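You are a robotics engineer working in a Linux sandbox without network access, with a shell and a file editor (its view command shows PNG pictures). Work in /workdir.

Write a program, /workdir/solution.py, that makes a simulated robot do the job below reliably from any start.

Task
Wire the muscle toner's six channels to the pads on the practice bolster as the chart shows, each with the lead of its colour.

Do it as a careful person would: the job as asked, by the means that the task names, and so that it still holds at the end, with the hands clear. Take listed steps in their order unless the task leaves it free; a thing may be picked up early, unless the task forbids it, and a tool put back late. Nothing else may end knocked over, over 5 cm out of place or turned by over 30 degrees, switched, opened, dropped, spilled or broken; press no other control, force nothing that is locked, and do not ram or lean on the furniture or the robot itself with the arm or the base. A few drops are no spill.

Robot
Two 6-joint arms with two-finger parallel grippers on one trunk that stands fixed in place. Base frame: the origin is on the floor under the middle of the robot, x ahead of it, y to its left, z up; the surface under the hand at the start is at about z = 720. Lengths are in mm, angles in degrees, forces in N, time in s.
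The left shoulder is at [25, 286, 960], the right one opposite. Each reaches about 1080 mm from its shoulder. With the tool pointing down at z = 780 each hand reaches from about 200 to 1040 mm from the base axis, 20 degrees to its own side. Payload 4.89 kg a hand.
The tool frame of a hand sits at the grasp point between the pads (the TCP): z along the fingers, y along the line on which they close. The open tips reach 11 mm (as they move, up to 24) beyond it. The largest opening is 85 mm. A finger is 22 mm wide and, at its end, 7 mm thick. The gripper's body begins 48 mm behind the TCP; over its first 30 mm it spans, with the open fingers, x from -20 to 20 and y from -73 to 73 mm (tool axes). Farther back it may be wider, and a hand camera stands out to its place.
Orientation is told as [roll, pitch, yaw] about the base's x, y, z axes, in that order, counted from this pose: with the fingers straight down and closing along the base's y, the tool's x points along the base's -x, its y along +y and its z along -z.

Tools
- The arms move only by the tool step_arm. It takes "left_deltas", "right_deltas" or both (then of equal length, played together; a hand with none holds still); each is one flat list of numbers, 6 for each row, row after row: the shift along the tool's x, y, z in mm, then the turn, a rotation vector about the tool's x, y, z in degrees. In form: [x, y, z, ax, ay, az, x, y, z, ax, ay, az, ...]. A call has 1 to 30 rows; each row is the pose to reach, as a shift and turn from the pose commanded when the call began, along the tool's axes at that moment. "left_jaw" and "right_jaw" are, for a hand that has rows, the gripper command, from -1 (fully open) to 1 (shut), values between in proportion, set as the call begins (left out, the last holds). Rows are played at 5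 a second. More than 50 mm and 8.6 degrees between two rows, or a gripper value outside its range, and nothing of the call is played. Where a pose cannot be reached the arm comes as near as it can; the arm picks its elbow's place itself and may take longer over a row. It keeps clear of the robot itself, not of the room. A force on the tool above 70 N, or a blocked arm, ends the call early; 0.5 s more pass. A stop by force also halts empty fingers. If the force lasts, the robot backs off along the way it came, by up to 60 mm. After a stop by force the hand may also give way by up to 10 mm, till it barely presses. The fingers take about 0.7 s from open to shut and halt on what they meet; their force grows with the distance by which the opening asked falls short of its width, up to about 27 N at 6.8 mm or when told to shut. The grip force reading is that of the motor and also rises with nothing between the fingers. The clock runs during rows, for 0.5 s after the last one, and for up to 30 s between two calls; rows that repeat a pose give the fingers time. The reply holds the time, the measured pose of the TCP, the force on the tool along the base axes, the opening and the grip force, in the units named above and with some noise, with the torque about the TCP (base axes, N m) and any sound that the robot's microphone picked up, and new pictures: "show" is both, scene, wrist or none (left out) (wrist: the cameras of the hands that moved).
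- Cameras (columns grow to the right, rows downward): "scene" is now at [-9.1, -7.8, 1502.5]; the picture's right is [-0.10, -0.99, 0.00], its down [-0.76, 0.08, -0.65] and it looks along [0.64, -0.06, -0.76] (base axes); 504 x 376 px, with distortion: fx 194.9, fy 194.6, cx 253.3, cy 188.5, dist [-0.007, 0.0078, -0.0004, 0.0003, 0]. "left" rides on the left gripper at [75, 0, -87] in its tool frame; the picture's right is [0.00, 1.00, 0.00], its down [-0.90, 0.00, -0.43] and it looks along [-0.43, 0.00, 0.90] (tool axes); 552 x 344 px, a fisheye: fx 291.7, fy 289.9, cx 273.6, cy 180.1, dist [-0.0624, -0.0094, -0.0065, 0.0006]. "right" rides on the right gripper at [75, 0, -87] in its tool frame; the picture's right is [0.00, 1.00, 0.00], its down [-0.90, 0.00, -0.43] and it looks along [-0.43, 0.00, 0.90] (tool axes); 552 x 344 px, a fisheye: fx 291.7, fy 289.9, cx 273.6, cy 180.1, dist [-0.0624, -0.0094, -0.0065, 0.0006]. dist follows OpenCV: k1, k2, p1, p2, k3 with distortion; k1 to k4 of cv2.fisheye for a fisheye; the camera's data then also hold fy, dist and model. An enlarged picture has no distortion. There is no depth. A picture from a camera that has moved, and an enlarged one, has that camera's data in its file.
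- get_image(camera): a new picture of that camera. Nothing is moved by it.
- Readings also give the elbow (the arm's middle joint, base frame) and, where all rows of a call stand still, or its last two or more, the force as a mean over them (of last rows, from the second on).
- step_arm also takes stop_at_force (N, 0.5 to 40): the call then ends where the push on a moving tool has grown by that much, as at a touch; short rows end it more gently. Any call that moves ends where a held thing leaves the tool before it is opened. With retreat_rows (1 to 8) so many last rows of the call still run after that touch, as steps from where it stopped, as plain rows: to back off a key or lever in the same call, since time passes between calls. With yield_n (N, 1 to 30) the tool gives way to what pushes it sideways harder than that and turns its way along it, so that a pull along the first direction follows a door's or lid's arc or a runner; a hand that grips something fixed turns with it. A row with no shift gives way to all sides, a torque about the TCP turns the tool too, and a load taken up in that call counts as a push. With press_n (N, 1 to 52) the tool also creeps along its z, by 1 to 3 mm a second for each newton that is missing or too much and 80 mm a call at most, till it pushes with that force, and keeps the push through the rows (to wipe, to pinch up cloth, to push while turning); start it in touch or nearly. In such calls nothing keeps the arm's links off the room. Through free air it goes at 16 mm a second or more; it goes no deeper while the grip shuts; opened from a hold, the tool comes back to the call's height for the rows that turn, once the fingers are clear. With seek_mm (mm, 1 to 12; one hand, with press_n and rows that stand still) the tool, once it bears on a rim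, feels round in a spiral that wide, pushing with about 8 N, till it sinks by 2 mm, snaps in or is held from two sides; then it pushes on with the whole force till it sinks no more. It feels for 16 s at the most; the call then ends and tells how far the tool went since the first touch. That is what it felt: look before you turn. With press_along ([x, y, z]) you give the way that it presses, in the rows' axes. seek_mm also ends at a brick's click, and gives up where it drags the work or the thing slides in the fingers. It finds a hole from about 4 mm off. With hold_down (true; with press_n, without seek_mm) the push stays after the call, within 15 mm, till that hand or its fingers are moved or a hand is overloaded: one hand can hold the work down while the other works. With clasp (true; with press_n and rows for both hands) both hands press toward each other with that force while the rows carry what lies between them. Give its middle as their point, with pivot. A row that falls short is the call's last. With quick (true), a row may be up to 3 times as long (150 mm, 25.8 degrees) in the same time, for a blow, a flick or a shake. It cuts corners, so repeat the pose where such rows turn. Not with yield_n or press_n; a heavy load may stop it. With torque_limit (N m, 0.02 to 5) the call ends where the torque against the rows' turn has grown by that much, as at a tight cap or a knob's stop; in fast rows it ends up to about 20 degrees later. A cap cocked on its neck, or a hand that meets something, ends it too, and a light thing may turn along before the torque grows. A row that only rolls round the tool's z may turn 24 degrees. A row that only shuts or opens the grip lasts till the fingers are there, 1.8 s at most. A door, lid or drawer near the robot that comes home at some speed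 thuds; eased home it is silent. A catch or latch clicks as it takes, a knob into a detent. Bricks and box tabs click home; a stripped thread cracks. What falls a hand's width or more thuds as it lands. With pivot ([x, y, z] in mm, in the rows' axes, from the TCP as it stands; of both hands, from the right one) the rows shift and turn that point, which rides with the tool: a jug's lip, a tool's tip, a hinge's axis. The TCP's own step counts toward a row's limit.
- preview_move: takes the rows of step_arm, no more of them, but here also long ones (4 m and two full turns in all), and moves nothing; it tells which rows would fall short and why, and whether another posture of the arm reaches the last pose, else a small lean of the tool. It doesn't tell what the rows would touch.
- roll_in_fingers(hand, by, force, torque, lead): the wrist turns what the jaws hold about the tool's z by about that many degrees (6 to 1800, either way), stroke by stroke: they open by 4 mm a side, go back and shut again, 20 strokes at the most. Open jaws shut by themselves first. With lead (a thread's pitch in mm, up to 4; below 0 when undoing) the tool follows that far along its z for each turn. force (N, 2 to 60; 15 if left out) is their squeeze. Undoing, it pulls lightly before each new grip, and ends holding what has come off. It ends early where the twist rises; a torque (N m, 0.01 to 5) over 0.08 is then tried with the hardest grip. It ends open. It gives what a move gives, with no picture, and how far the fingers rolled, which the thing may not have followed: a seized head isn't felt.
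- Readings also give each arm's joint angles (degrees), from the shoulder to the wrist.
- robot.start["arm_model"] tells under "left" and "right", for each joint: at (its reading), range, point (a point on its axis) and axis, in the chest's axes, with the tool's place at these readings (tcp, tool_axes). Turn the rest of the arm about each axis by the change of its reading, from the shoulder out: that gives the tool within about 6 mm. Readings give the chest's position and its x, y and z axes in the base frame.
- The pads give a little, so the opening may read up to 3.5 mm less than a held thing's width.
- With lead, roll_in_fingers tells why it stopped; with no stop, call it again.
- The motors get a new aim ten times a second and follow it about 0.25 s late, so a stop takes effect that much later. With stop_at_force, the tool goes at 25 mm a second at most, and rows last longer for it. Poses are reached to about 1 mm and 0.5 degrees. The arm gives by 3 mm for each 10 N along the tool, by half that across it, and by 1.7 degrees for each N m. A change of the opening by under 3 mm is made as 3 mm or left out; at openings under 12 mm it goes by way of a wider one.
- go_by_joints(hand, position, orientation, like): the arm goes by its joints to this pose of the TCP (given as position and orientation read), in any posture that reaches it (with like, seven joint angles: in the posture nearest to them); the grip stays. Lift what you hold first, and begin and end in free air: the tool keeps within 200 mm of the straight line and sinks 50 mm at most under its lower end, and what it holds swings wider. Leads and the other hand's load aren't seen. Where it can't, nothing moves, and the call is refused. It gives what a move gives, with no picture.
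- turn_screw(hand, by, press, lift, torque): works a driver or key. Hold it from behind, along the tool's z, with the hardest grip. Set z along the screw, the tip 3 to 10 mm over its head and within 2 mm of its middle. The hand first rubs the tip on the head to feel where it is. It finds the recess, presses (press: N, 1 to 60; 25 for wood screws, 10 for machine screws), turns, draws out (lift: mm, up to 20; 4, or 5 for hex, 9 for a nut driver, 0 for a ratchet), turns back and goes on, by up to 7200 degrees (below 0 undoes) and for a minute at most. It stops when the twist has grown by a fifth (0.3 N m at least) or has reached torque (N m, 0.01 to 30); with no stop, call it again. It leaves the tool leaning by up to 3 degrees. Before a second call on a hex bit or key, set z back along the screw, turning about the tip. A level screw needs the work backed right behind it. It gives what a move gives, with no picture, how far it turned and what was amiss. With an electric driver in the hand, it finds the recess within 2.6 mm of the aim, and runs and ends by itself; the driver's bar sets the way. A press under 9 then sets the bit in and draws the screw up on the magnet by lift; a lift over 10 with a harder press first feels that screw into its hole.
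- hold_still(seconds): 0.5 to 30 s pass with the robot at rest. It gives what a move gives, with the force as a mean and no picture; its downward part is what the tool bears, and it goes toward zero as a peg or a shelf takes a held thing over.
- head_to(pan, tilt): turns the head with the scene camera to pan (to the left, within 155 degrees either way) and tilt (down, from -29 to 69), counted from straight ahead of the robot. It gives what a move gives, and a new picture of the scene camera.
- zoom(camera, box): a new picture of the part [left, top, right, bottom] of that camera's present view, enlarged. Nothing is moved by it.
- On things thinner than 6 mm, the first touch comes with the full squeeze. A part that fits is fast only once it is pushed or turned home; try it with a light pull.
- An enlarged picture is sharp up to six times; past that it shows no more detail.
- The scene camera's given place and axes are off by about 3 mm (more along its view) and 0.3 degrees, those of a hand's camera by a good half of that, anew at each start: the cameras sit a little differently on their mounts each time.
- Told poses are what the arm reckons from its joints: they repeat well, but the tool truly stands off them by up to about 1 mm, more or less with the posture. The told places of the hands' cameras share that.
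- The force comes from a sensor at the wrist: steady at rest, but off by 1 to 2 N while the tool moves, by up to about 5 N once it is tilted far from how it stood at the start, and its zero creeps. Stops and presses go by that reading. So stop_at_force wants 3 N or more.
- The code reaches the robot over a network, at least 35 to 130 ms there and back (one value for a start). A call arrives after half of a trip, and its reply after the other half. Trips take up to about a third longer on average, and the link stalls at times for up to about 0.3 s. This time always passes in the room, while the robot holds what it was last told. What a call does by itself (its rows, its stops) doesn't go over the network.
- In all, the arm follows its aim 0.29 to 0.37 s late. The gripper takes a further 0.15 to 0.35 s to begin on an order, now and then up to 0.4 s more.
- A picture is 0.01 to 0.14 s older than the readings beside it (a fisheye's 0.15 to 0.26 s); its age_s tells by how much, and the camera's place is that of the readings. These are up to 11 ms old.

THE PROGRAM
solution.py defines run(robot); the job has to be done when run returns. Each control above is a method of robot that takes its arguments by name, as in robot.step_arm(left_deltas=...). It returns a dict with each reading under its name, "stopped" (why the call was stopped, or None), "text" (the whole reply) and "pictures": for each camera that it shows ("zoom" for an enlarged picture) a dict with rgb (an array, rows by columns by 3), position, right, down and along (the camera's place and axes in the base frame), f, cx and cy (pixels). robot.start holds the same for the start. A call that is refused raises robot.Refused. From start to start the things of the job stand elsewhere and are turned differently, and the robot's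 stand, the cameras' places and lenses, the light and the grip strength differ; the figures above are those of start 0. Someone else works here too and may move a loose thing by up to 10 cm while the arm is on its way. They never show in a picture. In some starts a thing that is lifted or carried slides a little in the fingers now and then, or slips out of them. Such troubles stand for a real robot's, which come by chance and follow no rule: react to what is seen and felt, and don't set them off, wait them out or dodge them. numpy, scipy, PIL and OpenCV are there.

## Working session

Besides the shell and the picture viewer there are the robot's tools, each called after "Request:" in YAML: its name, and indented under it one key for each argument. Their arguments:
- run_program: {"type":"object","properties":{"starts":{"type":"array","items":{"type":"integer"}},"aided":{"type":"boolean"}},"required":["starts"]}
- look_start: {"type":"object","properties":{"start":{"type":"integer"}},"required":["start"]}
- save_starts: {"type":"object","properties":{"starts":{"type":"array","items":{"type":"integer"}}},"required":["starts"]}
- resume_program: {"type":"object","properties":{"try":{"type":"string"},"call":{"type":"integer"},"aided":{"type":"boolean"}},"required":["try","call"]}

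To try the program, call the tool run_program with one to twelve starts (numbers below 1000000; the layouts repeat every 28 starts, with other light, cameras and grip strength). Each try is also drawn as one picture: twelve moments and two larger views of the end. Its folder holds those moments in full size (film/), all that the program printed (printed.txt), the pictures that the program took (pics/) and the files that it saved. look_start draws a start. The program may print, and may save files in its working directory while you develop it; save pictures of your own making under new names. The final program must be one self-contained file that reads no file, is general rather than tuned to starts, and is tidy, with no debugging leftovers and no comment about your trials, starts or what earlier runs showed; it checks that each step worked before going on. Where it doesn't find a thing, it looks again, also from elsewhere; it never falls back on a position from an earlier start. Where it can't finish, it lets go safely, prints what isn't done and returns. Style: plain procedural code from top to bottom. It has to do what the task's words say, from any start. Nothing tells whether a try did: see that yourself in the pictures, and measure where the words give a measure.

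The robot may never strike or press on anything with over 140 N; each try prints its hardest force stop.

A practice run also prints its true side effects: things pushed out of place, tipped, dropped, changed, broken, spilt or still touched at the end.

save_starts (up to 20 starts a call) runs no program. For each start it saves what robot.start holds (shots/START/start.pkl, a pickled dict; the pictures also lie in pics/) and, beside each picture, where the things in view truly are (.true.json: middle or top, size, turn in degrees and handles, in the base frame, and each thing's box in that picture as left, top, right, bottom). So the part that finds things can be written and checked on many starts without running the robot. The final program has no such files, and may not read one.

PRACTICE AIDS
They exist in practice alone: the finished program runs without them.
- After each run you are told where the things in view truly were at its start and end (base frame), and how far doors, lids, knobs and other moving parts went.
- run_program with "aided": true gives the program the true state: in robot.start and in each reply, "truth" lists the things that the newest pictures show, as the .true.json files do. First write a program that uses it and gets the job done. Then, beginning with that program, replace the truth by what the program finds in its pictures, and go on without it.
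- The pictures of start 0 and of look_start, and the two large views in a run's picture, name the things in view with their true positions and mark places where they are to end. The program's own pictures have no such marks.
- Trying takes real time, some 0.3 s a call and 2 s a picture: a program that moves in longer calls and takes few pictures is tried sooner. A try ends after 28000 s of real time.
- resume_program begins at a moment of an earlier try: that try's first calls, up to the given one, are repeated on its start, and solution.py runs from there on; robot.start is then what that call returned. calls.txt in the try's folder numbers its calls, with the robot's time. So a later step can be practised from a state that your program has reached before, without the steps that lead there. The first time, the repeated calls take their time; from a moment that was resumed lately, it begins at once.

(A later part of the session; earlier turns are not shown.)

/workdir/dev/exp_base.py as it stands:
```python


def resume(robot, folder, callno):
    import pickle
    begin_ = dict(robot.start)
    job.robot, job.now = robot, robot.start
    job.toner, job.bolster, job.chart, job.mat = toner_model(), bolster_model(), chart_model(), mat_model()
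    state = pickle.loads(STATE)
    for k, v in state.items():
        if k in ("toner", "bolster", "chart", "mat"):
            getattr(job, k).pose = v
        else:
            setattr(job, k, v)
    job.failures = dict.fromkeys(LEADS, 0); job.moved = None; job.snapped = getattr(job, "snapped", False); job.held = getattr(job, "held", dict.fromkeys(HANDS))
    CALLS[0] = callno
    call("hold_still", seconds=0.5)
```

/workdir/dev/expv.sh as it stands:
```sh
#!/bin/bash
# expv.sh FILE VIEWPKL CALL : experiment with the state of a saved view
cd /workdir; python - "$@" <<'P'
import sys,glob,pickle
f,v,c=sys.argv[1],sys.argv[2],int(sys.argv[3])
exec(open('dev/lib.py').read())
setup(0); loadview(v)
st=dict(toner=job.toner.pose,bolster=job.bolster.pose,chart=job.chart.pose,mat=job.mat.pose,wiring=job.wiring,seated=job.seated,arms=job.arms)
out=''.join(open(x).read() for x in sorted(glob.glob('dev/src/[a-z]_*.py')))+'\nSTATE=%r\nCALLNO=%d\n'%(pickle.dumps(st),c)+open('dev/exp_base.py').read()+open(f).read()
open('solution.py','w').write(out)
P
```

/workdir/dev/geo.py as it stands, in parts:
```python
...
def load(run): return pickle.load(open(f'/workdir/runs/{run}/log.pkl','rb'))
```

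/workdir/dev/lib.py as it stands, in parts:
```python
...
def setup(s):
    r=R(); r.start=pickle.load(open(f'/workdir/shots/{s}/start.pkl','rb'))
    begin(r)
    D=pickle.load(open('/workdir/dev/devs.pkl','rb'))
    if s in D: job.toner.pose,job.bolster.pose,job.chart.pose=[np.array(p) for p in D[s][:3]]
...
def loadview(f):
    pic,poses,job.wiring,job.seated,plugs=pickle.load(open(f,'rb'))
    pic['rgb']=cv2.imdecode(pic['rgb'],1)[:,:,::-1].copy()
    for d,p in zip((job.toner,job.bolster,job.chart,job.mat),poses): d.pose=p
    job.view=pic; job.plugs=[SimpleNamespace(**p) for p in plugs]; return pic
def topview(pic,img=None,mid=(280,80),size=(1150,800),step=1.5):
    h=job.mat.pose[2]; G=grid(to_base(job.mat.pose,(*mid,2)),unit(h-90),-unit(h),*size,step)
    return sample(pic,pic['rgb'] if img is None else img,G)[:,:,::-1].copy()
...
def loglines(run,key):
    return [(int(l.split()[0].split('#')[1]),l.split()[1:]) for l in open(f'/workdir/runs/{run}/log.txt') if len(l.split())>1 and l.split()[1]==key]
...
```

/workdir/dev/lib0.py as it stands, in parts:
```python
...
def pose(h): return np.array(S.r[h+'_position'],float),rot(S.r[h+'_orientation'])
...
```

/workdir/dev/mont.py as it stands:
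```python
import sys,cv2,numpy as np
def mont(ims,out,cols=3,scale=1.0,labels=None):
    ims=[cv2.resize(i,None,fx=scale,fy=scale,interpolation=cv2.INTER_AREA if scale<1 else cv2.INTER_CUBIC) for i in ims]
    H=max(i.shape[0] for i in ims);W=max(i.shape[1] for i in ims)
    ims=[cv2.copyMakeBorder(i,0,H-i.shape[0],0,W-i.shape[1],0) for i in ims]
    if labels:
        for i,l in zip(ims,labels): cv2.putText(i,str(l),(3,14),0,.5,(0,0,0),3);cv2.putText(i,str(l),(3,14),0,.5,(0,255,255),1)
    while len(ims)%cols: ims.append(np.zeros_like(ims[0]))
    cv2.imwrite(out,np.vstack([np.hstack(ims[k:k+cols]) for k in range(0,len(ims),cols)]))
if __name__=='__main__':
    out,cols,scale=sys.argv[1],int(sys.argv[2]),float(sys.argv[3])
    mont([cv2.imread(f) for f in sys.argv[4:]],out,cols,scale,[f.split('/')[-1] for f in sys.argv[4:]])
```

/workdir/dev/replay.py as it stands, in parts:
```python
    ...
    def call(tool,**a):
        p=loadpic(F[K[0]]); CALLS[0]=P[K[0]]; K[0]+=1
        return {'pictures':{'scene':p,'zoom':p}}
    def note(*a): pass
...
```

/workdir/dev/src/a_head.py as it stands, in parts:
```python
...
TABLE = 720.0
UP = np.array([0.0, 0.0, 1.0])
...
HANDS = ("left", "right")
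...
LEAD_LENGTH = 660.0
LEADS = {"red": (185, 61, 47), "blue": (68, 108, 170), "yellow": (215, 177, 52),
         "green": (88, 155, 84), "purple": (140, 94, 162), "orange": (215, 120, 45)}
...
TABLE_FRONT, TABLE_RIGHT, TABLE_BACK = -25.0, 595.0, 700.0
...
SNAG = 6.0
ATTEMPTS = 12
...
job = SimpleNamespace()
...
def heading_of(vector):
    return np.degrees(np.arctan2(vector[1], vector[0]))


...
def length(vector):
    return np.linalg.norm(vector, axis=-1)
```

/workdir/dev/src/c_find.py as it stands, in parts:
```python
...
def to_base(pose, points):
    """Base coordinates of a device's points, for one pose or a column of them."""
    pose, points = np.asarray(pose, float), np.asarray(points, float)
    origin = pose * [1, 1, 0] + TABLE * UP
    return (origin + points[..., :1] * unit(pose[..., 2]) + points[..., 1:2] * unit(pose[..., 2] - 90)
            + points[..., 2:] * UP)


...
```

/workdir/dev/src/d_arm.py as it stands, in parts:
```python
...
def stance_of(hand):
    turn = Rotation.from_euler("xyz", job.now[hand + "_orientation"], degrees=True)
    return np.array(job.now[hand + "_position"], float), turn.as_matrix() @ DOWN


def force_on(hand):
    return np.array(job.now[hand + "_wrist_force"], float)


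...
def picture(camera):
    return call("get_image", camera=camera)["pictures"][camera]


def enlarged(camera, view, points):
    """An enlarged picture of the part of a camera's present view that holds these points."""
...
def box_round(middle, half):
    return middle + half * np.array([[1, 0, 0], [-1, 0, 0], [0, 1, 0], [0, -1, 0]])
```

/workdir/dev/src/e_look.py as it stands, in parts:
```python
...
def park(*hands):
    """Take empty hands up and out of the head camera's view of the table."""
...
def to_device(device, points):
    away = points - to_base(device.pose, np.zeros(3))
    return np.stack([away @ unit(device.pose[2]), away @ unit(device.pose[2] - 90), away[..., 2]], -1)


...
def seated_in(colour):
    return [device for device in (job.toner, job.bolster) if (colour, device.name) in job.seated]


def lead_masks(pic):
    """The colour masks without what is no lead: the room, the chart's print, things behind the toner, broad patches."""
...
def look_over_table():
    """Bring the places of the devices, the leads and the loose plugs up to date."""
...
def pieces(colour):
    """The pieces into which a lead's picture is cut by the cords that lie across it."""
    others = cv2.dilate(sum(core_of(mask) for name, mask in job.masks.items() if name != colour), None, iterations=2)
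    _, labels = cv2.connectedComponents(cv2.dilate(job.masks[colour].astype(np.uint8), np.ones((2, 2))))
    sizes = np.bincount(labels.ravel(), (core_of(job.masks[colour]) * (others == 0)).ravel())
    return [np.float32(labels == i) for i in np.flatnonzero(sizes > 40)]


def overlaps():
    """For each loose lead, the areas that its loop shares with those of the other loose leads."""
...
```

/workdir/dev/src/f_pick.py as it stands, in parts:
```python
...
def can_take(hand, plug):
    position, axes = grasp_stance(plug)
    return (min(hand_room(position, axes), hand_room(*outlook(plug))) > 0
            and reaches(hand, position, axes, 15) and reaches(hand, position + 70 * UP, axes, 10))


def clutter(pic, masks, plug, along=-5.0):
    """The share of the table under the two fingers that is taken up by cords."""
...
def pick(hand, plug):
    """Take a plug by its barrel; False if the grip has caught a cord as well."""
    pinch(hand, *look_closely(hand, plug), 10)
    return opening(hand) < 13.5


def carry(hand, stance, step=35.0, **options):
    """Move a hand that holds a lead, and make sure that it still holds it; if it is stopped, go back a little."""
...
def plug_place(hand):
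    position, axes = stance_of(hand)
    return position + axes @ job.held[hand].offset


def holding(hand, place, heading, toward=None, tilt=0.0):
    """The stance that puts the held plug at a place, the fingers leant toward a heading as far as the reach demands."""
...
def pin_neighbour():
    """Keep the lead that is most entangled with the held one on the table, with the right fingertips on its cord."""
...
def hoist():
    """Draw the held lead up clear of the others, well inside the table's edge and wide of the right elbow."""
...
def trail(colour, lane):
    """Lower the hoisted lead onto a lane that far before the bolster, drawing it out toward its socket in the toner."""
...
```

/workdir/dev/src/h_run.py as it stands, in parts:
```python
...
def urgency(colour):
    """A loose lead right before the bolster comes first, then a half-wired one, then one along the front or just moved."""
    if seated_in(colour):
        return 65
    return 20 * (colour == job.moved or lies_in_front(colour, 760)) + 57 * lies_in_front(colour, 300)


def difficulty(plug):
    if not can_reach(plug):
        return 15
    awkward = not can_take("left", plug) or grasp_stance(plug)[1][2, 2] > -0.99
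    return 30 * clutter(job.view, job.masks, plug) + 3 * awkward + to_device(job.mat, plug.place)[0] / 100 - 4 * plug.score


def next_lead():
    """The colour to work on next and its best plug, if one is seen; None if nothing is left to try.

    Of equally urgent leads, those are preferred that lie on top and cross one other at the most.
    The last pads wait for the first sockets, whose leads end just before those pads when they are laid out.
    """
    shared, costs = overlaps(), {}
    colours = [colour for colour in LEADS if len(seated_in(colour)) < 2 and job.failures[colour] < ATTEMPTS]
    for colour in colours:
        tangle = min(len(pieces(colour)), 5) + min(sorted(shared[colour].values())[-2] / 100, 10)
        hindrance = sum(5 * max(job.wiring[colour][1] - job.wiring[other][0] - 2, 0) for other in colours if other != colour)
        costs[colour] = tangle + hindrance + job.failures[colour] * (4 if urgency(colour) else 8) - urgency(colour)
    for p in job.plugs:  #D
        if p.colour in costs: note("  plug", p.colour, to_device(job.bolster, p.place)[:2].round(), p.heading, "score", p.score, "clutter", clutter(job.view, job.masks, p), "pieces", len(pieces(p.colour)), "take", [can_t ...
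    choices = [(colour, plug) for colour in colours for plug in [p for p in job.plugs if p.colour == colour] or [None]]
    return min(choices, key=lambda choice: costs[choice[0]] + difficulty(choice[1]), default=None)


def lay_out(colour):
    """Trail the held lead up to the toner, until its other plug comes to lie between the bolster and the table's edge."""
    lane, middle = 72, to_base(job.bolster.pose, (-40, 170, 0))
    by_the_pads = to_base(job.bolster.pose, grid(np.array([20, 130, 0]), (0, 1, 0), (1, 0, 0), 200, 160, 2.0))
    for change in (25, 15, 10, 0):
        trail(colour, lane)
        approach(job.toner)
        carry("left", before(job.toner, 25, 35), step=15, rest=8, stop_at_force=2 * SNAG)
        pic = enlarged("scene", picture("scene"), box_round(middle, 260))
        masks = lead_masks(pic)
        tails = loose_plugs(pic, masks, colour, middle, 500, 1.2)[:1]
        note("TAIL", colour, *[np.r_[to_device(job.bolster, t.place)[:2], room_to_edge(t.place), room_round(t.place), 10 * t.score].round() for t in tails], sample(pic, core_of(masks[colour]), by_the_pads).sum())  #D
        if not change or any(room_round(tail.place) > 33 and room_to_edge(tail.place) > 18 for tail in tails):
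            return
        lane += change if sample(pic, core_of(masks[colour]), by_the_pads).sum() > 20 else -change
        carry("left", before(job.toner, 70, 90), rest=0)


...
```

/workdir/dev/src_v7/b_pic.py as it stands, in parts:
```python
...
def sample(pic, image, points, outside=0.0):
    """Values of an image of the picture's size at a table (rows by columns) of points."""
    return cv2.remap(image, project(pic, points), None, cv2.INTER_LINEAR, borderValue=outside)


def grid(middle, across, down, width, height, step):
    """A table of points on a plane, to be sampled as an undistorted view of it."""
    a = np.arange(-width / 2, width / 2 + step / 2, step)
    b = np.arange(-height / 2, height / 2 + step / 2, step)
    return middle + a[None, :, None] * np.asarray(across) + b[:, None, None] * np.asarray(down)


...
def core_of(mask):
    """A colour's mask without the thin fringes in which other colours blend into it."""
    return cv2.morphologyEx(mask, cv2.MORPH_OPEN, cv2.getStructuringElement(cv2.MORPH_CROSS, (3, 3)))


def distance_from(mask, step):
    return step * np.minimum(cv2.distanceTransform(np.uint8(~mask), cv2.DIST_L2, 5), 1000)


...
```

View /workdir/v/a.png

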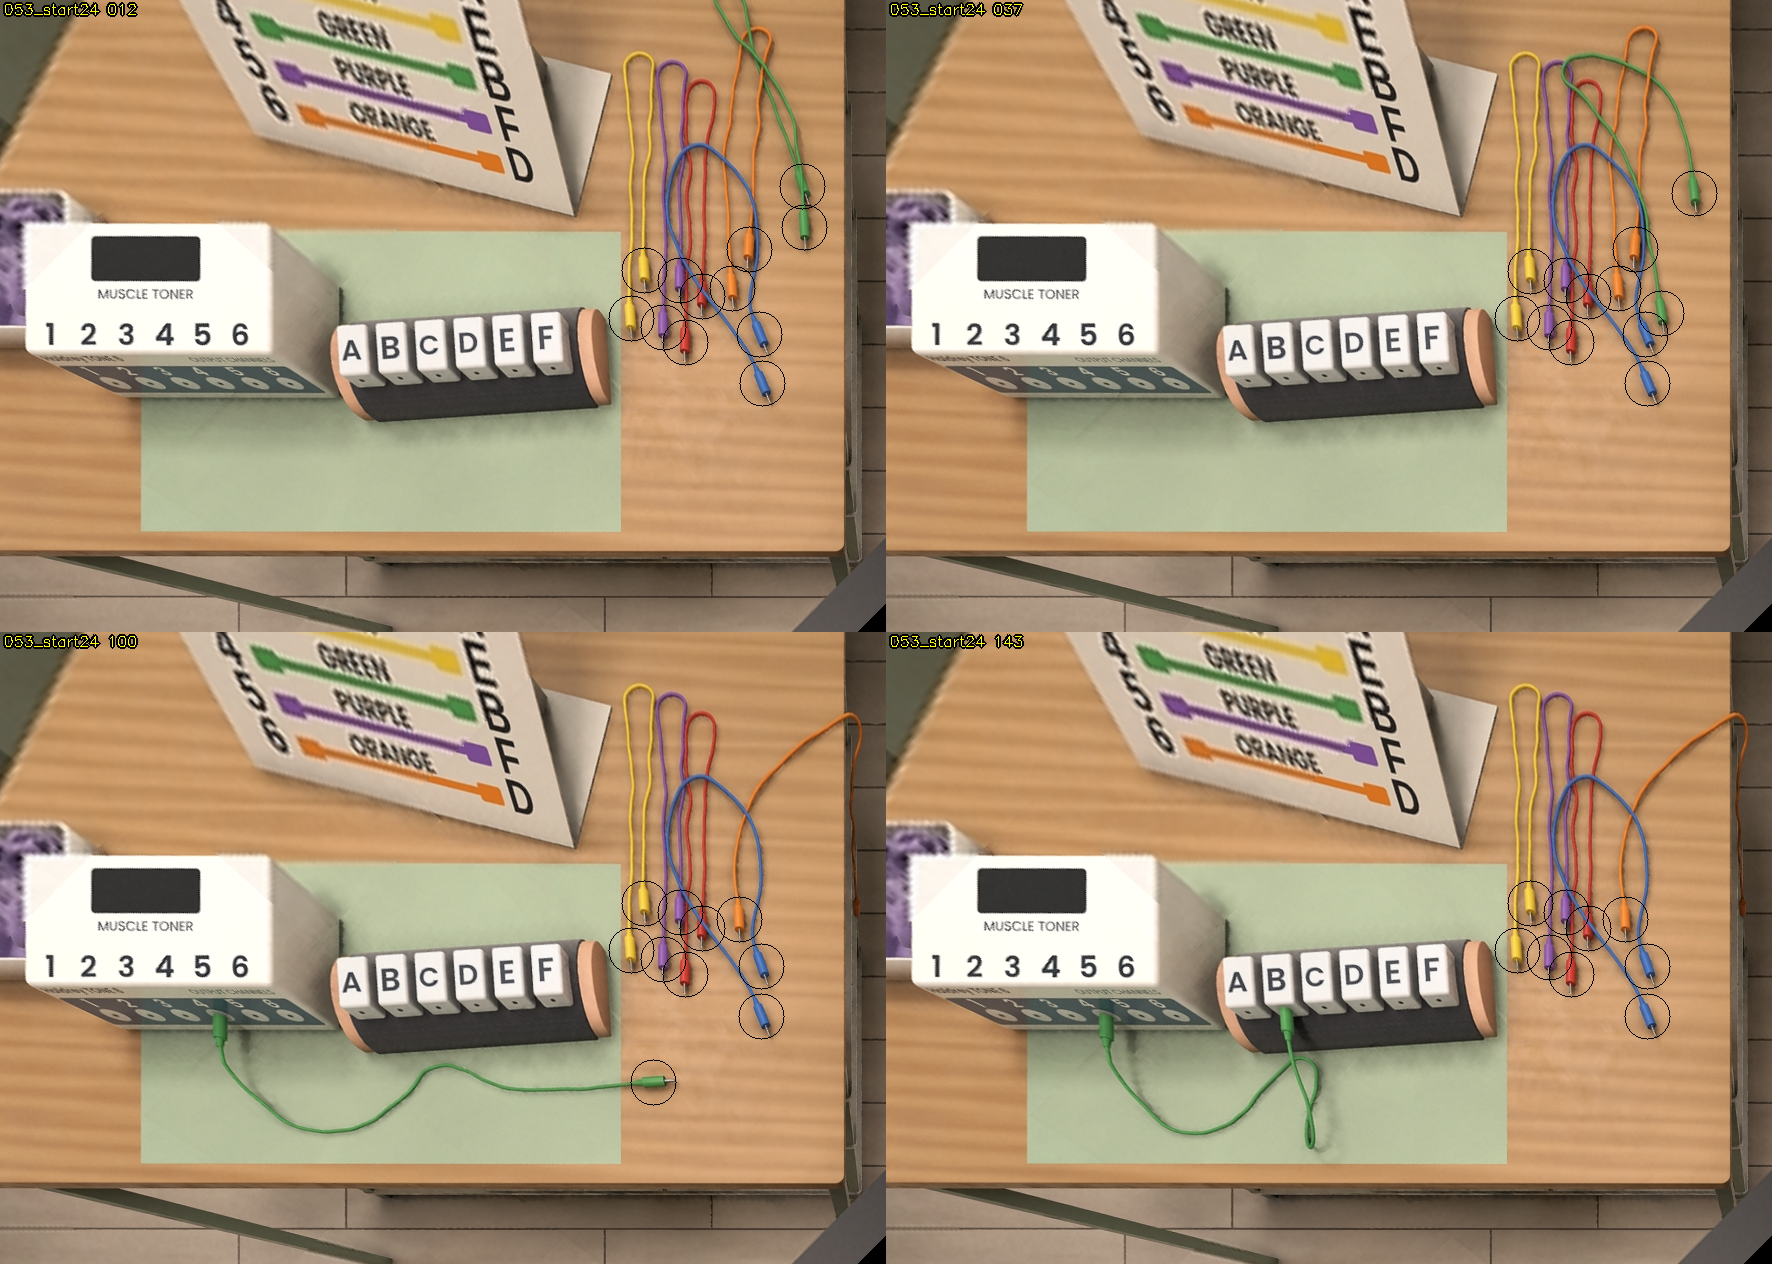

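```bash
cd /workdir && cat > dev/t_drag.py <<'E'
exec(open('/workdir/dev/lib.py').read())
import io,os
LOG=io.StringIO()
setup(1)
rows=[]
runs=sorted(glob.glob('/workdir/runs/04[089]_start*')+glob.glob('/workdir/runs/05[123]_start*'))
runs=runs[int(sys.argv[1])::2]
for r in runs:
    fs=sorted(glob.glob(r+'/view_*.pkl'),key=lambda f:int(f.split('_')[-1][:-4]))
    S=[pickle.load(open(f,'rb'))[3] for f in fs]
    for i in range(len(fs)-1):
        new=[c for c,n in S[i+1]-S[i] if n=='toner']
        if len(new)!=1: continue
        c=new[0]
        loose=[o for o in LEADS if o!=c and not any(o==k for k,_ in S[i])]
        if not loose: continue
        p=loadview(fs[i+1]); M1=lead_masks(p); G=grid(to_base(job.mat.pose,(350,300,2)),(1,0,0),(0,1,0),1000,1000,2.0)
        T1={o:sample(p,core_of(M1[o]),G)>0.3 for o in loose}
        p=loadview(fs[i]); job.masks=M0=lead_masks(p)
        T0={o:sample(p,core_of(M0[o]),G)>0.3 for o in loose}
        mv={}
        for o in loose:
            if T0[o].sum()>20:
                d=distance_from(T1[o],2.0)[T0[o]] if T1[o].any() else np.array([999.]); mv[o]=float(np.percentile(d,95))
        O=overlaps()[c]
        row=dict(run=os.path.basename(r),view=fs[i].split('_')[-1][:-4],i=i,c=c,pieces=len(pieces(c)),O={k:int(v) for k,v in O.items() if v},mv={k:round(v) for k,v in mv.items() if v>8},allp={o:len(pieces(o)) for o in loose})
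        rows.append(row); print(row,flush=True)
pickle.dump(rows,open(f'/workdir/dev/drag{sys.argv[1]}.pkl','wb'))
E
(timeout 570 python dev/t_drag.py 0 > /tmp/d0.txt 2>&1 &) ; timeout 570 python dev/t_drag.py 1 > /tmp/d1.txt 2>&1; sleep 5; wc -l /tmp/d0.txt /tmp/d1.txt; tail -2 /tmp/d0.txt /tmp/d1.txt; ls dev/drag*
```

```text
   80 /tmp/d0.txt
   90 /tmp/d1.txt
  170 total
dev/drag0.pkl
dev/drag1.pkltail: option used in invalid context -- 2
```

```bash
cd /workdir && cat > dev/t_drag2.py <<'E'
import pickle
R=pickle.load(open('dev/drag0.pkl','rb'))+pickle.load(open('dev/drag1.pkl','rb'))
R=[r for r in R if max(r['O'].values(),default=0)>40 or r['mv']]
R.sort(key=lambda r:(r['pieces'],len([v for v in r['O'].values() if v>40])))
for r in R: print(r['run'][:3]+'_'+r['run'].split('start')[1],r['view'],r['c'][:3],'p',r['pieces'],' '.join('%s%d(p%s)'%(k[0],v,r['allp'].get(k)) for k,v in r['O'].items() if v>40),'=>',' '.join('%s%d'%(k[0],v) for k,v in r['mv'].items()))
E
python dev/t_drag2.py
```

```text
040_19 106 pur p 1 r1028(p4) => 
048_35 515 yel p 1 p2804(p2) => 
048_47 251 ora p 1 r1056(p4) => 
049_33 216 blu p 1 o2592(p3) => o20
049_36 440 pur p 1 o520(p2) => o42
051_30 135 blu p 1 o4180(p5) => o13
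051_30 448 ora p 1 p72(p1) => 
051_42 015 gre p 1 b1752(p3) => 
051_59 586 pur p 1 y4800(p4) => 
052_58 128 blu p 1 o4204(p5) => o8
052_58 453 ora p 1 p56(p1) => 
052_69 012 gre p 1 b128(p2) => 
040_14 012 gre p 1 b1752(p3) => 
040_17 109 red p 1 o228(p1) => 
040_2 139 blu p 1 o4136(p5) => o442
040_2 342 yel p 1 p124(p3) => 
048_28 015 blu p 1 r1072(p5) => 
048_38 112 blu p 1 o208(p1) => 
048_38 205 red p 1 o104(p1) => 
049_29 012 blu p 1 g3116(p3) => 
049_29 332 yel p 1 p76(p1) => 
049_29 441 pur p 1 o1420(p2) => o72
049_34 012 gre p 1 b228(p1) => 
049_34 225 red p 1 o396(p1) => 
049_37 432 ora p 1 p1820(p3) => 
051_39 017 blu p 1 g2660(p3) => 
051_39 239 red p 1 o1696(p3) => 
051_41 012 gre p 1 b140(p2) => 
053_24 250 red p 1 p1000(p1) => 
053_24 351 yel p 1 p188(p1) => 
040_19 201 ora p 1 r388(p2) g256(p1) => 
048_35 132 red p 1 p176(p3) o264(p2) => 
049_31 563 red p 1 y252(p5) p4048(p5) => 
048_45 110 red p 1 p48(p2) o256(p1) => 
051_43 233 ora p 1 r3172(p6) p332(p3) => 
052_46 012 red p 1 p152(p1) o256(p3) => 
040_12 012 gre p 1 r64(p3) b2804(p5) o2352(p4) => 
040_19 012 blu p 1 r6184(p7) p756(p1) o5828(p3) => 
051_40 012 gre p 1 r56(p3) b3300(p7) o2612(p5) => 
052_68 012 gre p 1 r72(p3) b3312(p7) o2640(p3) => o16
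040_16 239 gre p 2 b4224(p2) => b999
040_16 378 pur p 2 y2872(p2) => y270
048_35 251 blu p 2 o1196(p2) => o20
048_44 027 red p 2 y48(p2) => 
048_44 130 gre p 2 b4168(p3) => b103
048_44 438 yel p 2 p2692(p2) => p16
048_47 378 red p 2 p632(p1) => 
049_31 072 blu p 2 g3496(p2) => 
049_31 684 pur p 2 y6340(p4) => y167
051_30 241 red p 2 p8216(p3) => p38
051_40 221 blu p 2 o3808(p2) => o41
051_59 340 blu p 2 p168(p3) => 
052_58 231 red p 2 p8308(p3) => p38
052_69 226 ora p 2 b1384(p2) => b12
040_17 202 pur p 2 y1228(p2) => y337
048_38 012 gre p 2 b232(p1) => 
048_45 416 yel p 2 p1216(p2) => p16
049_37 120 blu p 2 r708(p3) => r20 o12
051_39 339 ora p 2 p1180(p2) => p20
051_43 339 red p 2 p2880(p3) => p25
052_46 430 yel p 2 p2100(p1) => p175
052_68 121 blu p 2 o3964(p3) => o43
052_70 012 gre p 2 b1728(p3) => 
053_20 148 blu p 2 p96(p5) => y10 p9 o101
053_20 558 yel p 2 p1168(p1) => p8
048_47 039 gre p 2 b768(p4) o252(p4) => 
051_59 192 red p 2 p184(p3) o15012(p4) => 
052_87 266 red p 2 p1528(p4) o16628(p4) => o10
049_32 012 red p 2 p140(p6) o832(p2) => 
049_32 317 ora p 2 y6204(p3) p4872(p6) => 
053_20 438 red p 2 y2276(p2) p4448(p3) => 
048_47 142 blu p 2 r6076(p7) p508(p1) o5588(p3) => 
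053_24 037 gre p 2 r1496(p7) b440(p1) p636(p4) o6456(p5) => o120
040_12 207 blu p 3 o1296(p4) => o152
051_42 228 red p 3 o1864(p1) => 
051_59 012 gre p 3 b2168(p1) => b8
052_87 012 gre p 3 b2180(p2) => b17
040_14 382 red p 3 o1796(p1) => 
040_2 429 red p 3 p8116(p3) => p43
048_28 160 red p 3 g3612(p3) => g13
048_28 358 yel p 3 p2396(p2) => p14
049_32 461 pur p 3 y2824(p1) => y33
049_37 225 red p 3 o3372(p1) => o24
051_41 213 ora p 3 b1420(p3) => b10
052_46 118 ora p 3 g1488(p3) => 
052_46 226 gre p 3 b4112(p3) => b107
052_70 221 red p 3 o1812(p1) => 
053_24 143 ora p 3 b5296(p1) => b999
049_36 012 gre p 3 b5924(p3) o44(p5) => b45
051_40 117 red p 3 b72(p4) o2304(p4) => o10
052_87 134 blu p 3 r836(p3) o3600(p3) => r13
052_87 441 yel p 3 p4200(p5) o1300(p1) => p10 o11
049_29 226 red p 3 p1080(p2) o96(p2) => p13 o15
049_36 121 blu p 3 r4740(p6) y312(p1) p18632(p3) o6336(p5) => 
052_87 550 pur p 4 o4752(p2) => 
052_68 236 red p 4 o3056(p1) => 
049_36 229 red p 4 y400(p1) p4536(p3) => p28 o13
051_59 478 ora p 4 y1524(p4) p3512(p3) => 
049_31 267 ora p 4 r13532(p2) g1096(p3) p3480(p6) => r8 y61 g74 p15
049_31 426 gre p 4 r4976(p2) y412(p5) p5004(p5) => p10
051_43 116 gre p 5 o4344(p1) => 
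051_43 012 blu p 5 g2340(p6) o1072(p2) => g18 o34
053_20 334 ora p 5 r3520(p3) y3236(p2) p156(p3) => 
```

```bash
cd /workdir && cat > dev/t_drag3.py <<'E'
exec(open('/workdir/dev/lib.py').read())
import os
setup(1)
RR=pickle.load(open('dev/drag0.pkl','rb'))+pickle.load(open('dev/drag1.pkl','rb'))
lo,hi=int(sys.argv[1]),int(sys.argv[2])
ims=[];lab=[]
for r in RR:
    if not lo<max(r['mv'].values(),default=0)<=hi: continue
    fs=sorted(glob.glob('runs/'+r['run']+'/view_*.pkl'),key=lambda f:int(f.split('_')[-1][:-4]))
    held=None
    if os.path.exists('runs/'+r['run']+'/log.txt'):
        n1=int(fs[r['i']+1].split('_')[-1][:-4])
        for n,w in loglines(r['run'],'close'):
            if int(r['view'])<n<n1 and len(w)>3: held=' '.join(w[2:])
        L=[l for l in open('runs/'+r['run']+'/log.txt')]
        k=[j for j,l in enumerate(L) if ' PICK ' in l and int(r['view'])<int(l.split()[0].split('#')[1])<n1]
        mv=[l for l in L[:k[0]] if ' move ' in l][-1]
        held=[float(x) for x in re.findall(r'\[([-\d.]+), ([-\d.]+), ([-\d.]+)\]',mv)[0]]
        pin=[l for l in L[k[0]:] if ' PIN ' in l and int(l.split()[0].split('#')[1])<n1][:1]
        pin=re.findall(r'\[([-\d.]+), ([-\d.]+), ([-\d.]+)\]',pin[0]) if pin else None
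    for j in (0,1):
        p=loadview(fs[r['i']+j]); step=1.7; im=topview(p,None,(370,400),(500,760),step)
        def px(P):
            q=to_device(job.mat,np.array(P)); return (int((q[1]-400+250)/step),int((370+380-q[0])/step))
        if held is not None and j==0:
            cv2.circle(im,px(held),14,(0,0,0),2)
            if pin: cv2.drawMarker(im,px(to_base(job.bolster.pose,np.array([float(x) for x in pin[0]]))),(0,0,0),cv2.MARKER_TILTED_CROSS,12,2)
        ims.append(im); lab.append(r['run']+' '+r['view']+' '+r['c'] if j==0 else '')
mont(ims,'/workdir/v/a.png',6,1,lab)
E
python dev/t_drag3.py 70 1000
```

```text
(no output)
```

View /workdir/v/a.png

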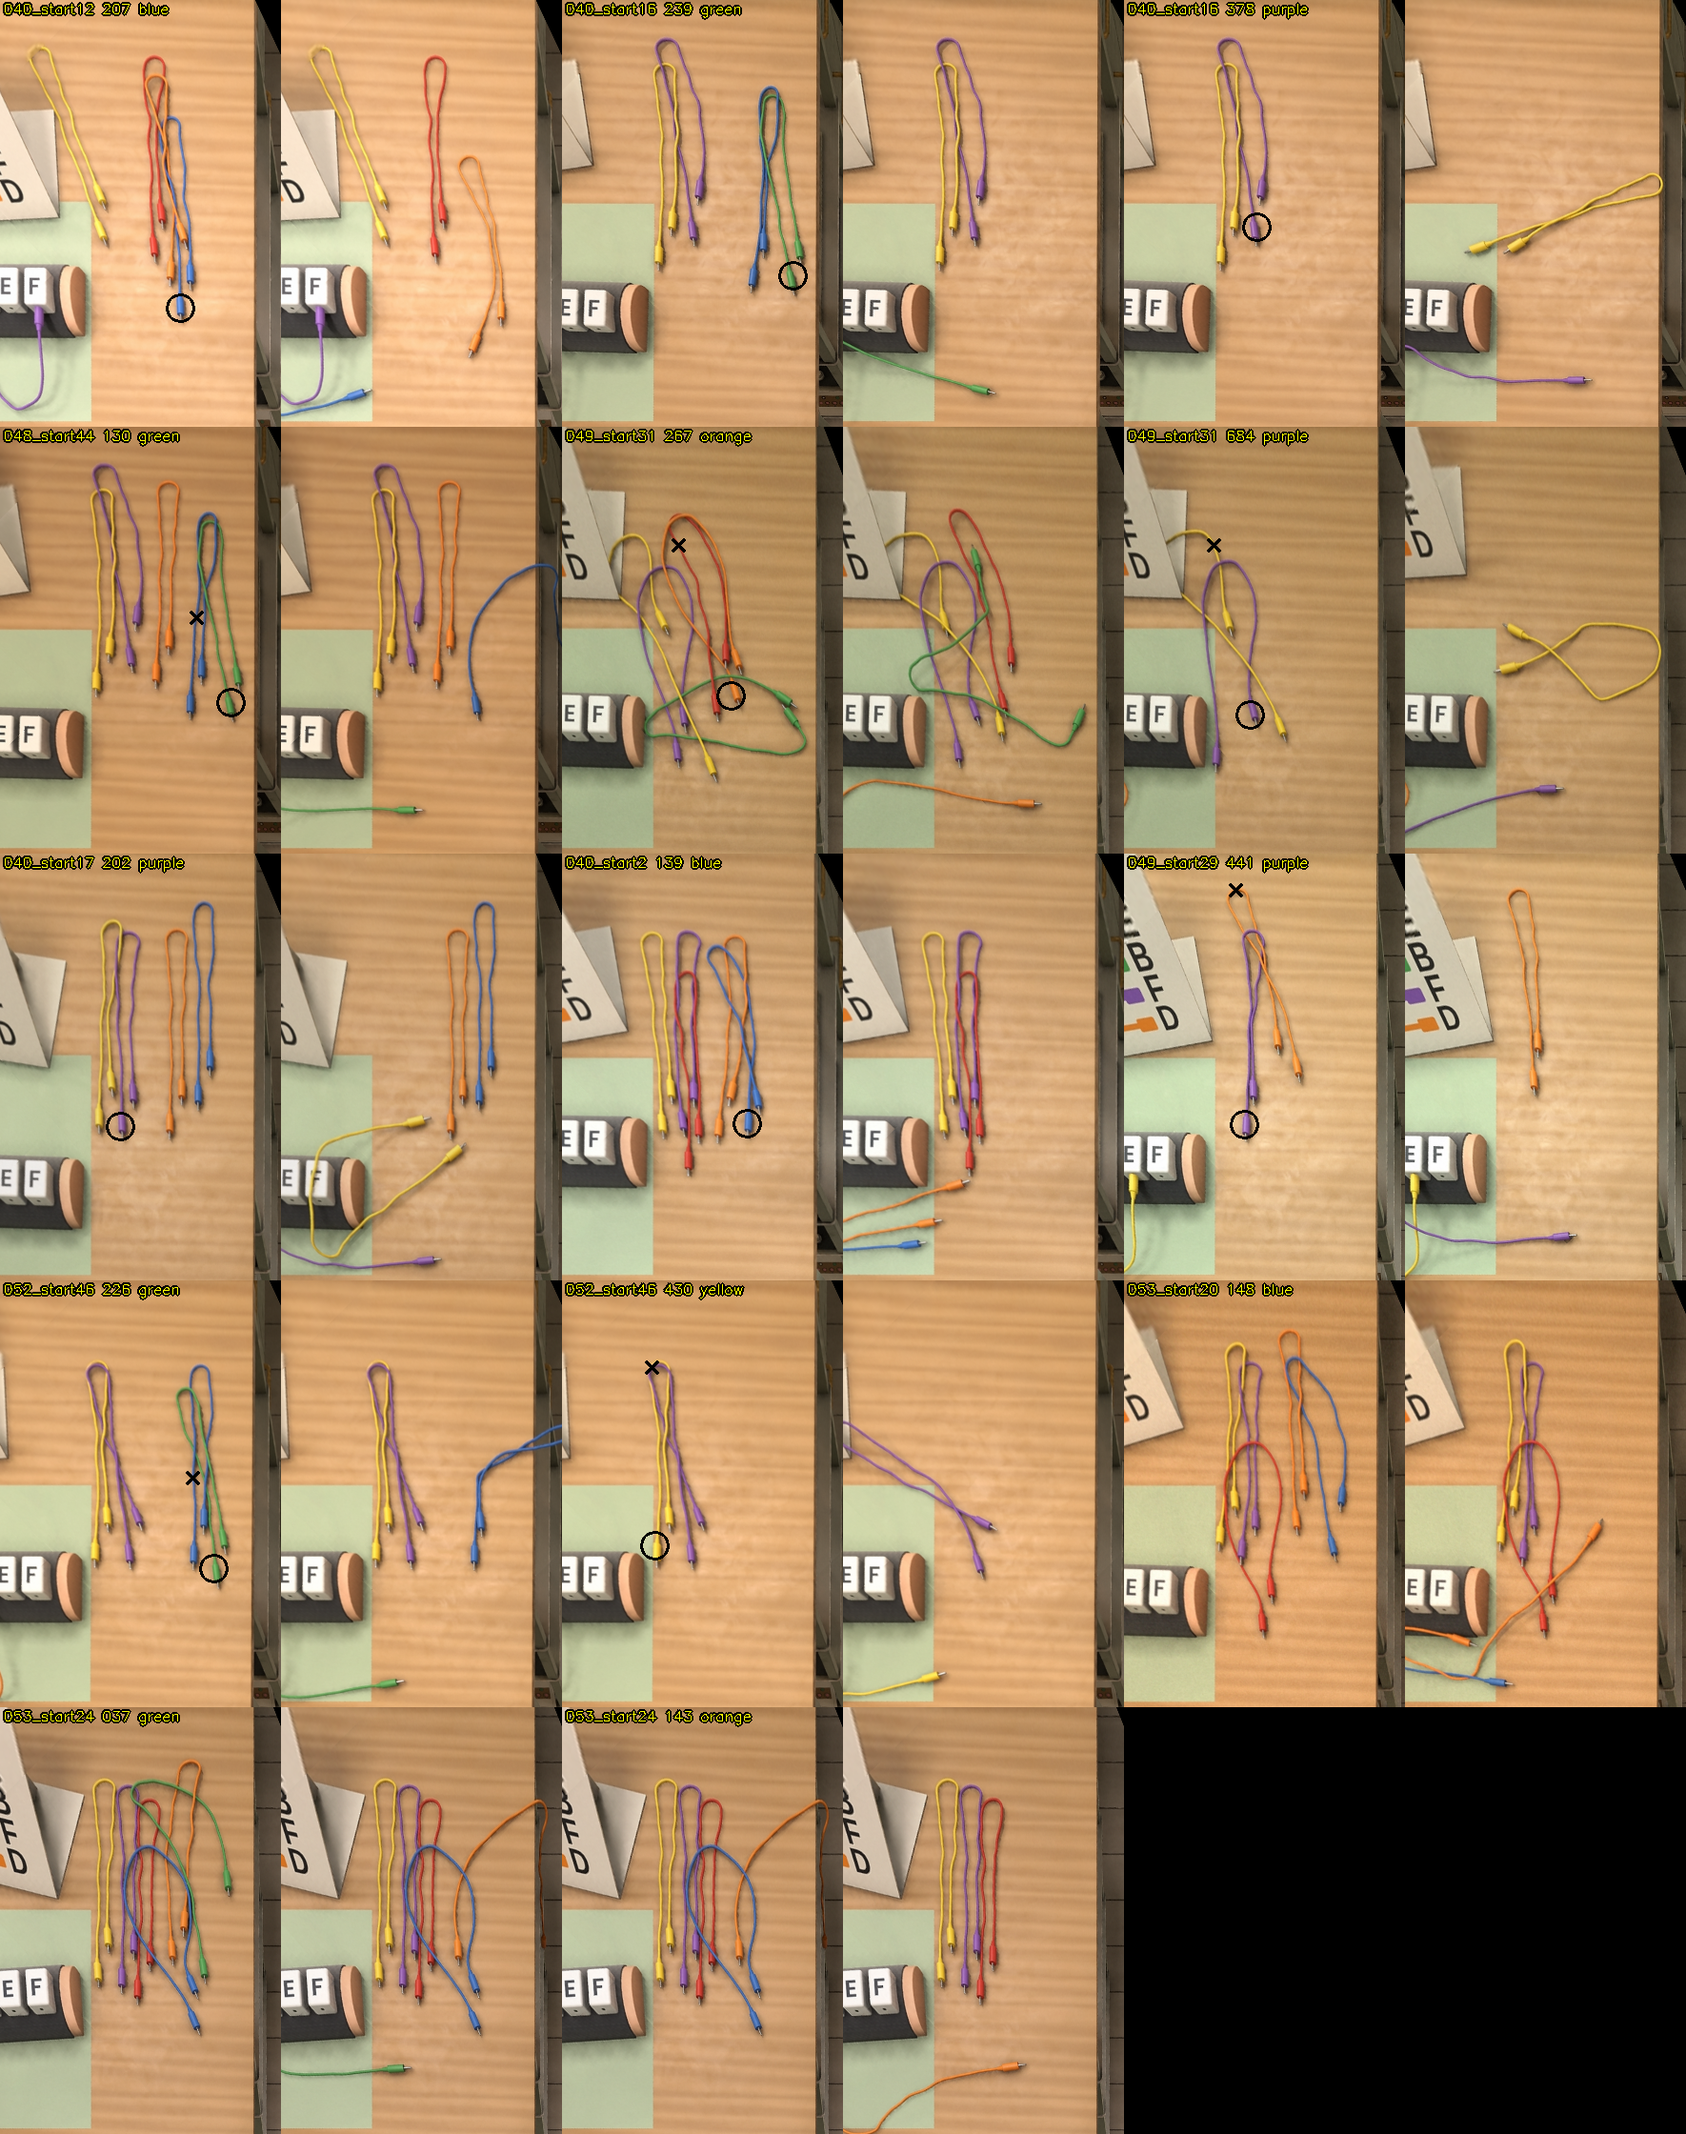

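```bash
cd /workdir && cat > dev/e23.py <<'E'
def snap():
    v = picture("scene")
    enlarged("scene", v, np.vstack([box_round(to_base(job.mat.pose, (270, 440, z)), 300) for z in (0, 250)]))
def run(robot):
    resume(robot, "", CALLNO)
    p, ax = stance_of("left")
    job.held = {"left": SimpleNamespace(colour="green", heading=heading_of(-ax[:, 0]), offset=np.array([-5., 0, 19]), thickness=10), "right": None}
    note("R", stance_of("right")[0], force_on("right"), "L", p, to_device(job.mat, p), job.now["right_elbow"])
    snap()
    heading = job.held["left"].heading
    here = plug_place("left") * (1, 1, 0) + TABLE * UP
    away = (here - job.now["right_elbow"] - (0, 135, 0)) * (1, 1, 0)
    here += max(255 / length(away) - 1, 0) * away
    note("here", to_device(job.mat, here))
    for height, turned in ((120, heading), (280, heading), (450, heading), (LEAD_LENGTH + 10, job.toner.pose[2] + 90)):
        carry("left", holding("left", here + height * UP, turned), rest=0, stop_at_force=SNAG)
        snap()
    carry("left", holding("left", to_base(job.bolster.pose, (-72, 200, 650)), turned), rest=0, stop_at_force=SNAG)
    park("right")
    call("hold_still", seconds=3)
    snap()
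E
dev/expv.sh dev/e23.py runs/048_start44/view_130.pkl 146
```

```text
(no output)
```

Request:
resume_program:
  try: "048_start44"
  call: 146

```text
start 44: the program ran to its end; ended at 377 s after 22 calls; force stops 1, the hardest at 70 N; side effects: toner green lead a is still touched; picture: runs/061_start44/film.png
truly, at the start (base frame, mm): red toner lead middle [700.0, 17.0, 722.0]; red toner plug middle [503.0, 58.0, 726.0], turned 81.0 degrees; red toner plug middle [559.0, 27.0, 726.0], turned 81.0 degrees; blue toner lead middle [648.0, -248.0, 723.0]; blue toner plug middle [519.0, -92.0, 726.0], turned 44.0 degrees; blue toner plug middle [549.0, -150.0, 726.0], turned 45.0 degrees; yellow toner lead middle [799.0, -153.0, 723.0]; yellow toner plug middle [664.0, -3.0, 726.0], turned 44.0 degrees; yellow toner plug middle [691.0, -63.0, 726.0], turned 41.0 degrees; green toner lead middle [621.0, -260.0, 723.0]; green toner plug middle [466.0, -139.0, 726.0], turned 57.0 degrees; green toner plug middle [495.0, -186.0, 726.0], turned 54.0 degrees; purple toner lead middle [811.0, -207.0, 723.0]; purple toner plug middle [652.0, -76.0, 726.0], turned 53.0 degrees; purple toner plug middle [697.0, -136.0, 726.0], turned 38.0 degrees; orange toner lead middle [732.0, -241.0, 722.0]
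truly, at the end (base frame, mm): red toner lead middle [785.0, 424.0, 734.0]; red toner plug middle [1012.0, 488.0, 756.0], turned -132.0 degrees; red toner plug middle [699.0, 259.0, 776.0], turned -136.0 degrees; blue toner lead middle [620.0, -299.0, 654.0]; blue toner plug middle [512.0, -99.0, 726.0], turned 48.0 degrees; blue toner plug middle [629.0, -364.0, 413.0], turned 73.0 degrees; yellow toner lead middle [799.0, -153.0, 723.0]; yellow toner plug middle [664.0, -3.0, 726.0], turned 44.0 degrees; yellow toner plug middle [691.0, -62.0, 726.0], turned 41.0 degrees; green toner lead middle [457.0, 106.0, 1092.0]; green toner plug middle [502.0, 153.0, 1370.0], turned -43.0 degrees; green toner plug middle [451.0, 107.0, 775.0], turned 87.0 degrees; purple toner lead middle [811.0, -207.0, 723.0]; purple toner plug middle [653.0, -76.0, 726.0], turned 54.0 degrees; purple toner plug middle [697.0, -136.0, 726.0], turned 38.0 degrees; orange toner lead middle [732.0, -241.0, 722.0]
```

```bash
cd /workdir && cp -r dev/src dev/src_v8 && cat dev/sub.py && python - <<'E'
import sys; sys.path.insert(0,'dev')
from sub import *
s=open('dev/src/h_run.py').read()
a=s.index('def next_lead'); b=s.index('def lay_out')
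new='''def tangle(colour, shared):
    """How likely a lead is to drag others along; nil if it lies on top.

    What lies across a hoisted lead is tipped over to that lead's side, so of two woven leads the one
    nearer to the table's edge has to wait.
    """
    cuts = len(pieces(colour)) - 1
    if cuts == 0 or max(shared.values()) < 40:
        return 0
    outward = [to_device(job.mat, plug.place)[1] - TABLE_RIGHT + 170 for plug in job.plugs if plug.colour == colour]
    return 4 + min(cuts, 4) + min(sorted(shared.values())[-2] / 100, 10) + max(outward + [0]) / 15


def next_lead():
    """The colour to work on next and its best plug, if one is seen; None if nothing is left to try.

    The last pads wait for the first sockets, whose leads end just before those pads when they are laid out.
    """
    shared, costs = overlaps(), {}
    colours = [colour for colour in LEADS if len(seated_in(colour)) < 2 and job.failures[colour] < ATTEMPTS]
    for colour in colours:
        hindrance = sum(5 * max(job.wiring[colour][1] - job.wiring[other][0] - 2, 0) for other in colours if other != colour)
        setbacks = job.failures[colour] * (4 if urgency(colour) else 8)
        costs[colour] = tangle(colour, shared[colour]) + hindrance + setbacks - urgency(colour)
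    for p in job.plugs:  #D
        if p.colour in costs: note("  plug", p.colour, to_device(job.bolster, p.place)[:2].round(), p.heading, "score", p.score, "clutter", clutter(job.view, job.masks, p), "pieces", len(pieces(p.colour)), "take", [can_take(h, p) for h in HANDS], "cost", costs[p.colour], difficulty(p))  #D
    choices = [(colour, plug) for colour in colours for plug in [p for p in job.plugs if p.colour == colour] or [None]]
    return min(choices, key=lambda choice: costs[choice[0]] + difficulty(choice[1]), default=None)


'''
open('dev/src/h_run.py','w').write(s[:a]+new+s[b:])
E
cat > dev/e24.py <<'E'
def shot(tag):
    v = picture("scene")
    enlarged("scene", v, np.vstack([box_round(to_base(job.mat.pose, (270, 440, z)), 300) for z in (0, 250)]))
def run(robot):
    resume(robot, "", CALLNO)
    look_over_table()
    colour, plug = next_lead()
    note("NEXT", colour)
    pick("left", plug)
    pin_neighbour()
    shot(0)
    hoist()
    trail(colour, 72)
    call("hold_still", seconds=3)
    shot(0)
E
dev/expv.sh dev/e24.py runs/048_start44/view_130.pkl 130
```

```text
def sub(p,a,b):
    p='/workdir/dev/src/'+p; s=open(p).read(); assert s.count(a)==1,(p,s.count(a),a); open(p,'w').write(s.replace(a,b))
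def redef(p,name,new):
    import re
    p='/workdir/dev/src/'+p; s=open(p).read(); m=re.search(r'^def %s\(.*?(?=^def |^# ----|\Z)'%name,s,re.S|re.M); assert m,name
    open(p,'w').write(s[:m.start()]+(new.strip('\n')+'\n\n\n' if new.strip() else '')+s[m.end():])
```

Request:
resume_program:
  try: "048_start44"
  call: 130

```text
start 44: the program ran to its end; ended at 367 s after 37 calls; force stops 1, the hardest at 70 N; side effects: toner orange lead a is still touched; picture: runs/062_start44/film.png
truly, at the start (base frame, mm): red toner lead middle [700.0, 17.0, 722.0]; red toner plug middle [503.0, 58.0, 726.0], turned 81.0 degrees; red toner plug middle [559.0, 27.0, 726.0], turned 81.0 degrees; blue toner lead middle [648.0, -248.0, 723.0]; blue toner plug middle [519.0, -92.0, 726.0], turned 44.0 degrees; blue toner plug middle [549.0, -150.0, 726.0], turned 45.0 degrees; yellow toner lead middle [799.0, -153.0, 723.0]; yellow toner plug middle [664.0, -3.0, 726.0], turned 44.0 degrees; yellow toner plug middle [691.0, -63.0, 726.0], turned 41.0 degrees; green toner lead middle [621.0, -260.0, 723.0]; green toner plug middle [466.0, -139.0, 726.0], turned 57.0 degrees; green toner plug middle [495.0, -186.0, 726.0], turned 54.0 degrees; purple toner lead middle [811.0, -207.0, 723.0]; purple toner plug middle [652.0, -76.0, 726.0], turned 53.0 degrees; purple toner plug middle [697.0, -136.0, 726.0], turned 38.0 degrees; orange toner lead middle [732.0, -241.0, 722.0]
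truly, at the end (base frame, mm): red toner lead middle [785.0, 424.0, 734.0]; red toner plug middle [699.0, 259.0, 776.0], turned -136.0 degrees; blue toner lead middle [648.0, -248.0, 723.0]; blue toner plug middle [518.0, -92.0, 726.0], turned 42.0 degrees; blue toner plug middle [549.0, -150.0, 726.0], turned 45.0 degrees; yellow toner lead middle [799.0, -153.0, 723.0]; yellow toner plug middle [664.0, -3.0, 726.0], turned 44.0 degrees; yellow toner plug middle [691.0, -62.0, 726.0], turned 41.0 degrees; green toner lead middle [621.0, -260.0, 723.0]; green toner plug middle [467.0, -139.0, 726.0], turned 57.0 degrees; green toner plug middle [495.0, -186.0, 726.0], turned 54.0 degrees; purple toner lead middle [811.0, -207.0, 723.0]; purple toner plug middle [653.0, -76.0, 726.0], turned 54.0 degrees; purple toner plug middle [697.0, -136.0, 726.0], turned 38.0 degrees; orange toner lead middle [621.0, 210.0, 778.0]; orange toner plug middle [821.0, 383.0, 844.0], turned -43.0 degrees
```

```bash
cd /workdir && grep -h ' plug \|NEXT\|PIN' runs/062_start44/log.txt; dev/expv.sh dev/e24.py runs/052_start46/view_226.pkl 226
```

```text
286#137   plug blue [119.0, 350.0] 132.0 score 0.82 clutter 0.0 pieces 3.0 take [1.0, 1.0] cost 11.7 -0.75
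286#137   plug blue [182.0, 369.0] 132.0 score 0.82 clutter 0.1 pieces 3.0 take [1.0, 1.0] cost 11.7 2.83
286#137   plug yellow [155.0, 183.0] 132.0 score 0.85 clutter 0.04 pieces 2.0 take [1.0, 1.0] cost 10.0 0.86
286#137   plug yellow [216.0, 205.0] 128.0 score 0.8 clutter 0.12 pieces 2.0 take [1.0, 1.0] cost 10.0 3.82
286#137   plug green [170.0, 432.0] 144.0 score 0.9 clutter 0.0 pieces 2.0 take [1.0, 1.0] cost 14.89 -0.55
286#137   plug green [115.0, 421.0] 148.0 score 0.88 clutter 0.0 pieces 2.0 take [1.0, 1.0] cost 14.89 -1.04
286#137   plug purple [272.0, 253.0] 128.0 score 0.89 clutter 0.04 pieces 2.0 take [1.0, 1.0] cost 20.0 1.64
286#137   plug purple [200.0, 242.0] 144.0 score 0.88 clutter 0.0 pieces 2.0 take [1.0, 1.0] cost 20.0 -0.12
286#137   plug orange [171.0, 289.0] 132.0 score 0.84 clutter 0.01 pieces 1.0 take [1.0, 1.0] cost 0.0 -0.02
286#137   plug orange [230.0, 311.0] 132.0 score 0.78 clutter 0.07 pieces 1.0 take [1.0, 1.0] cost 0.0 2.75
286#137 NEXT orange
312#147 PIN red None
```

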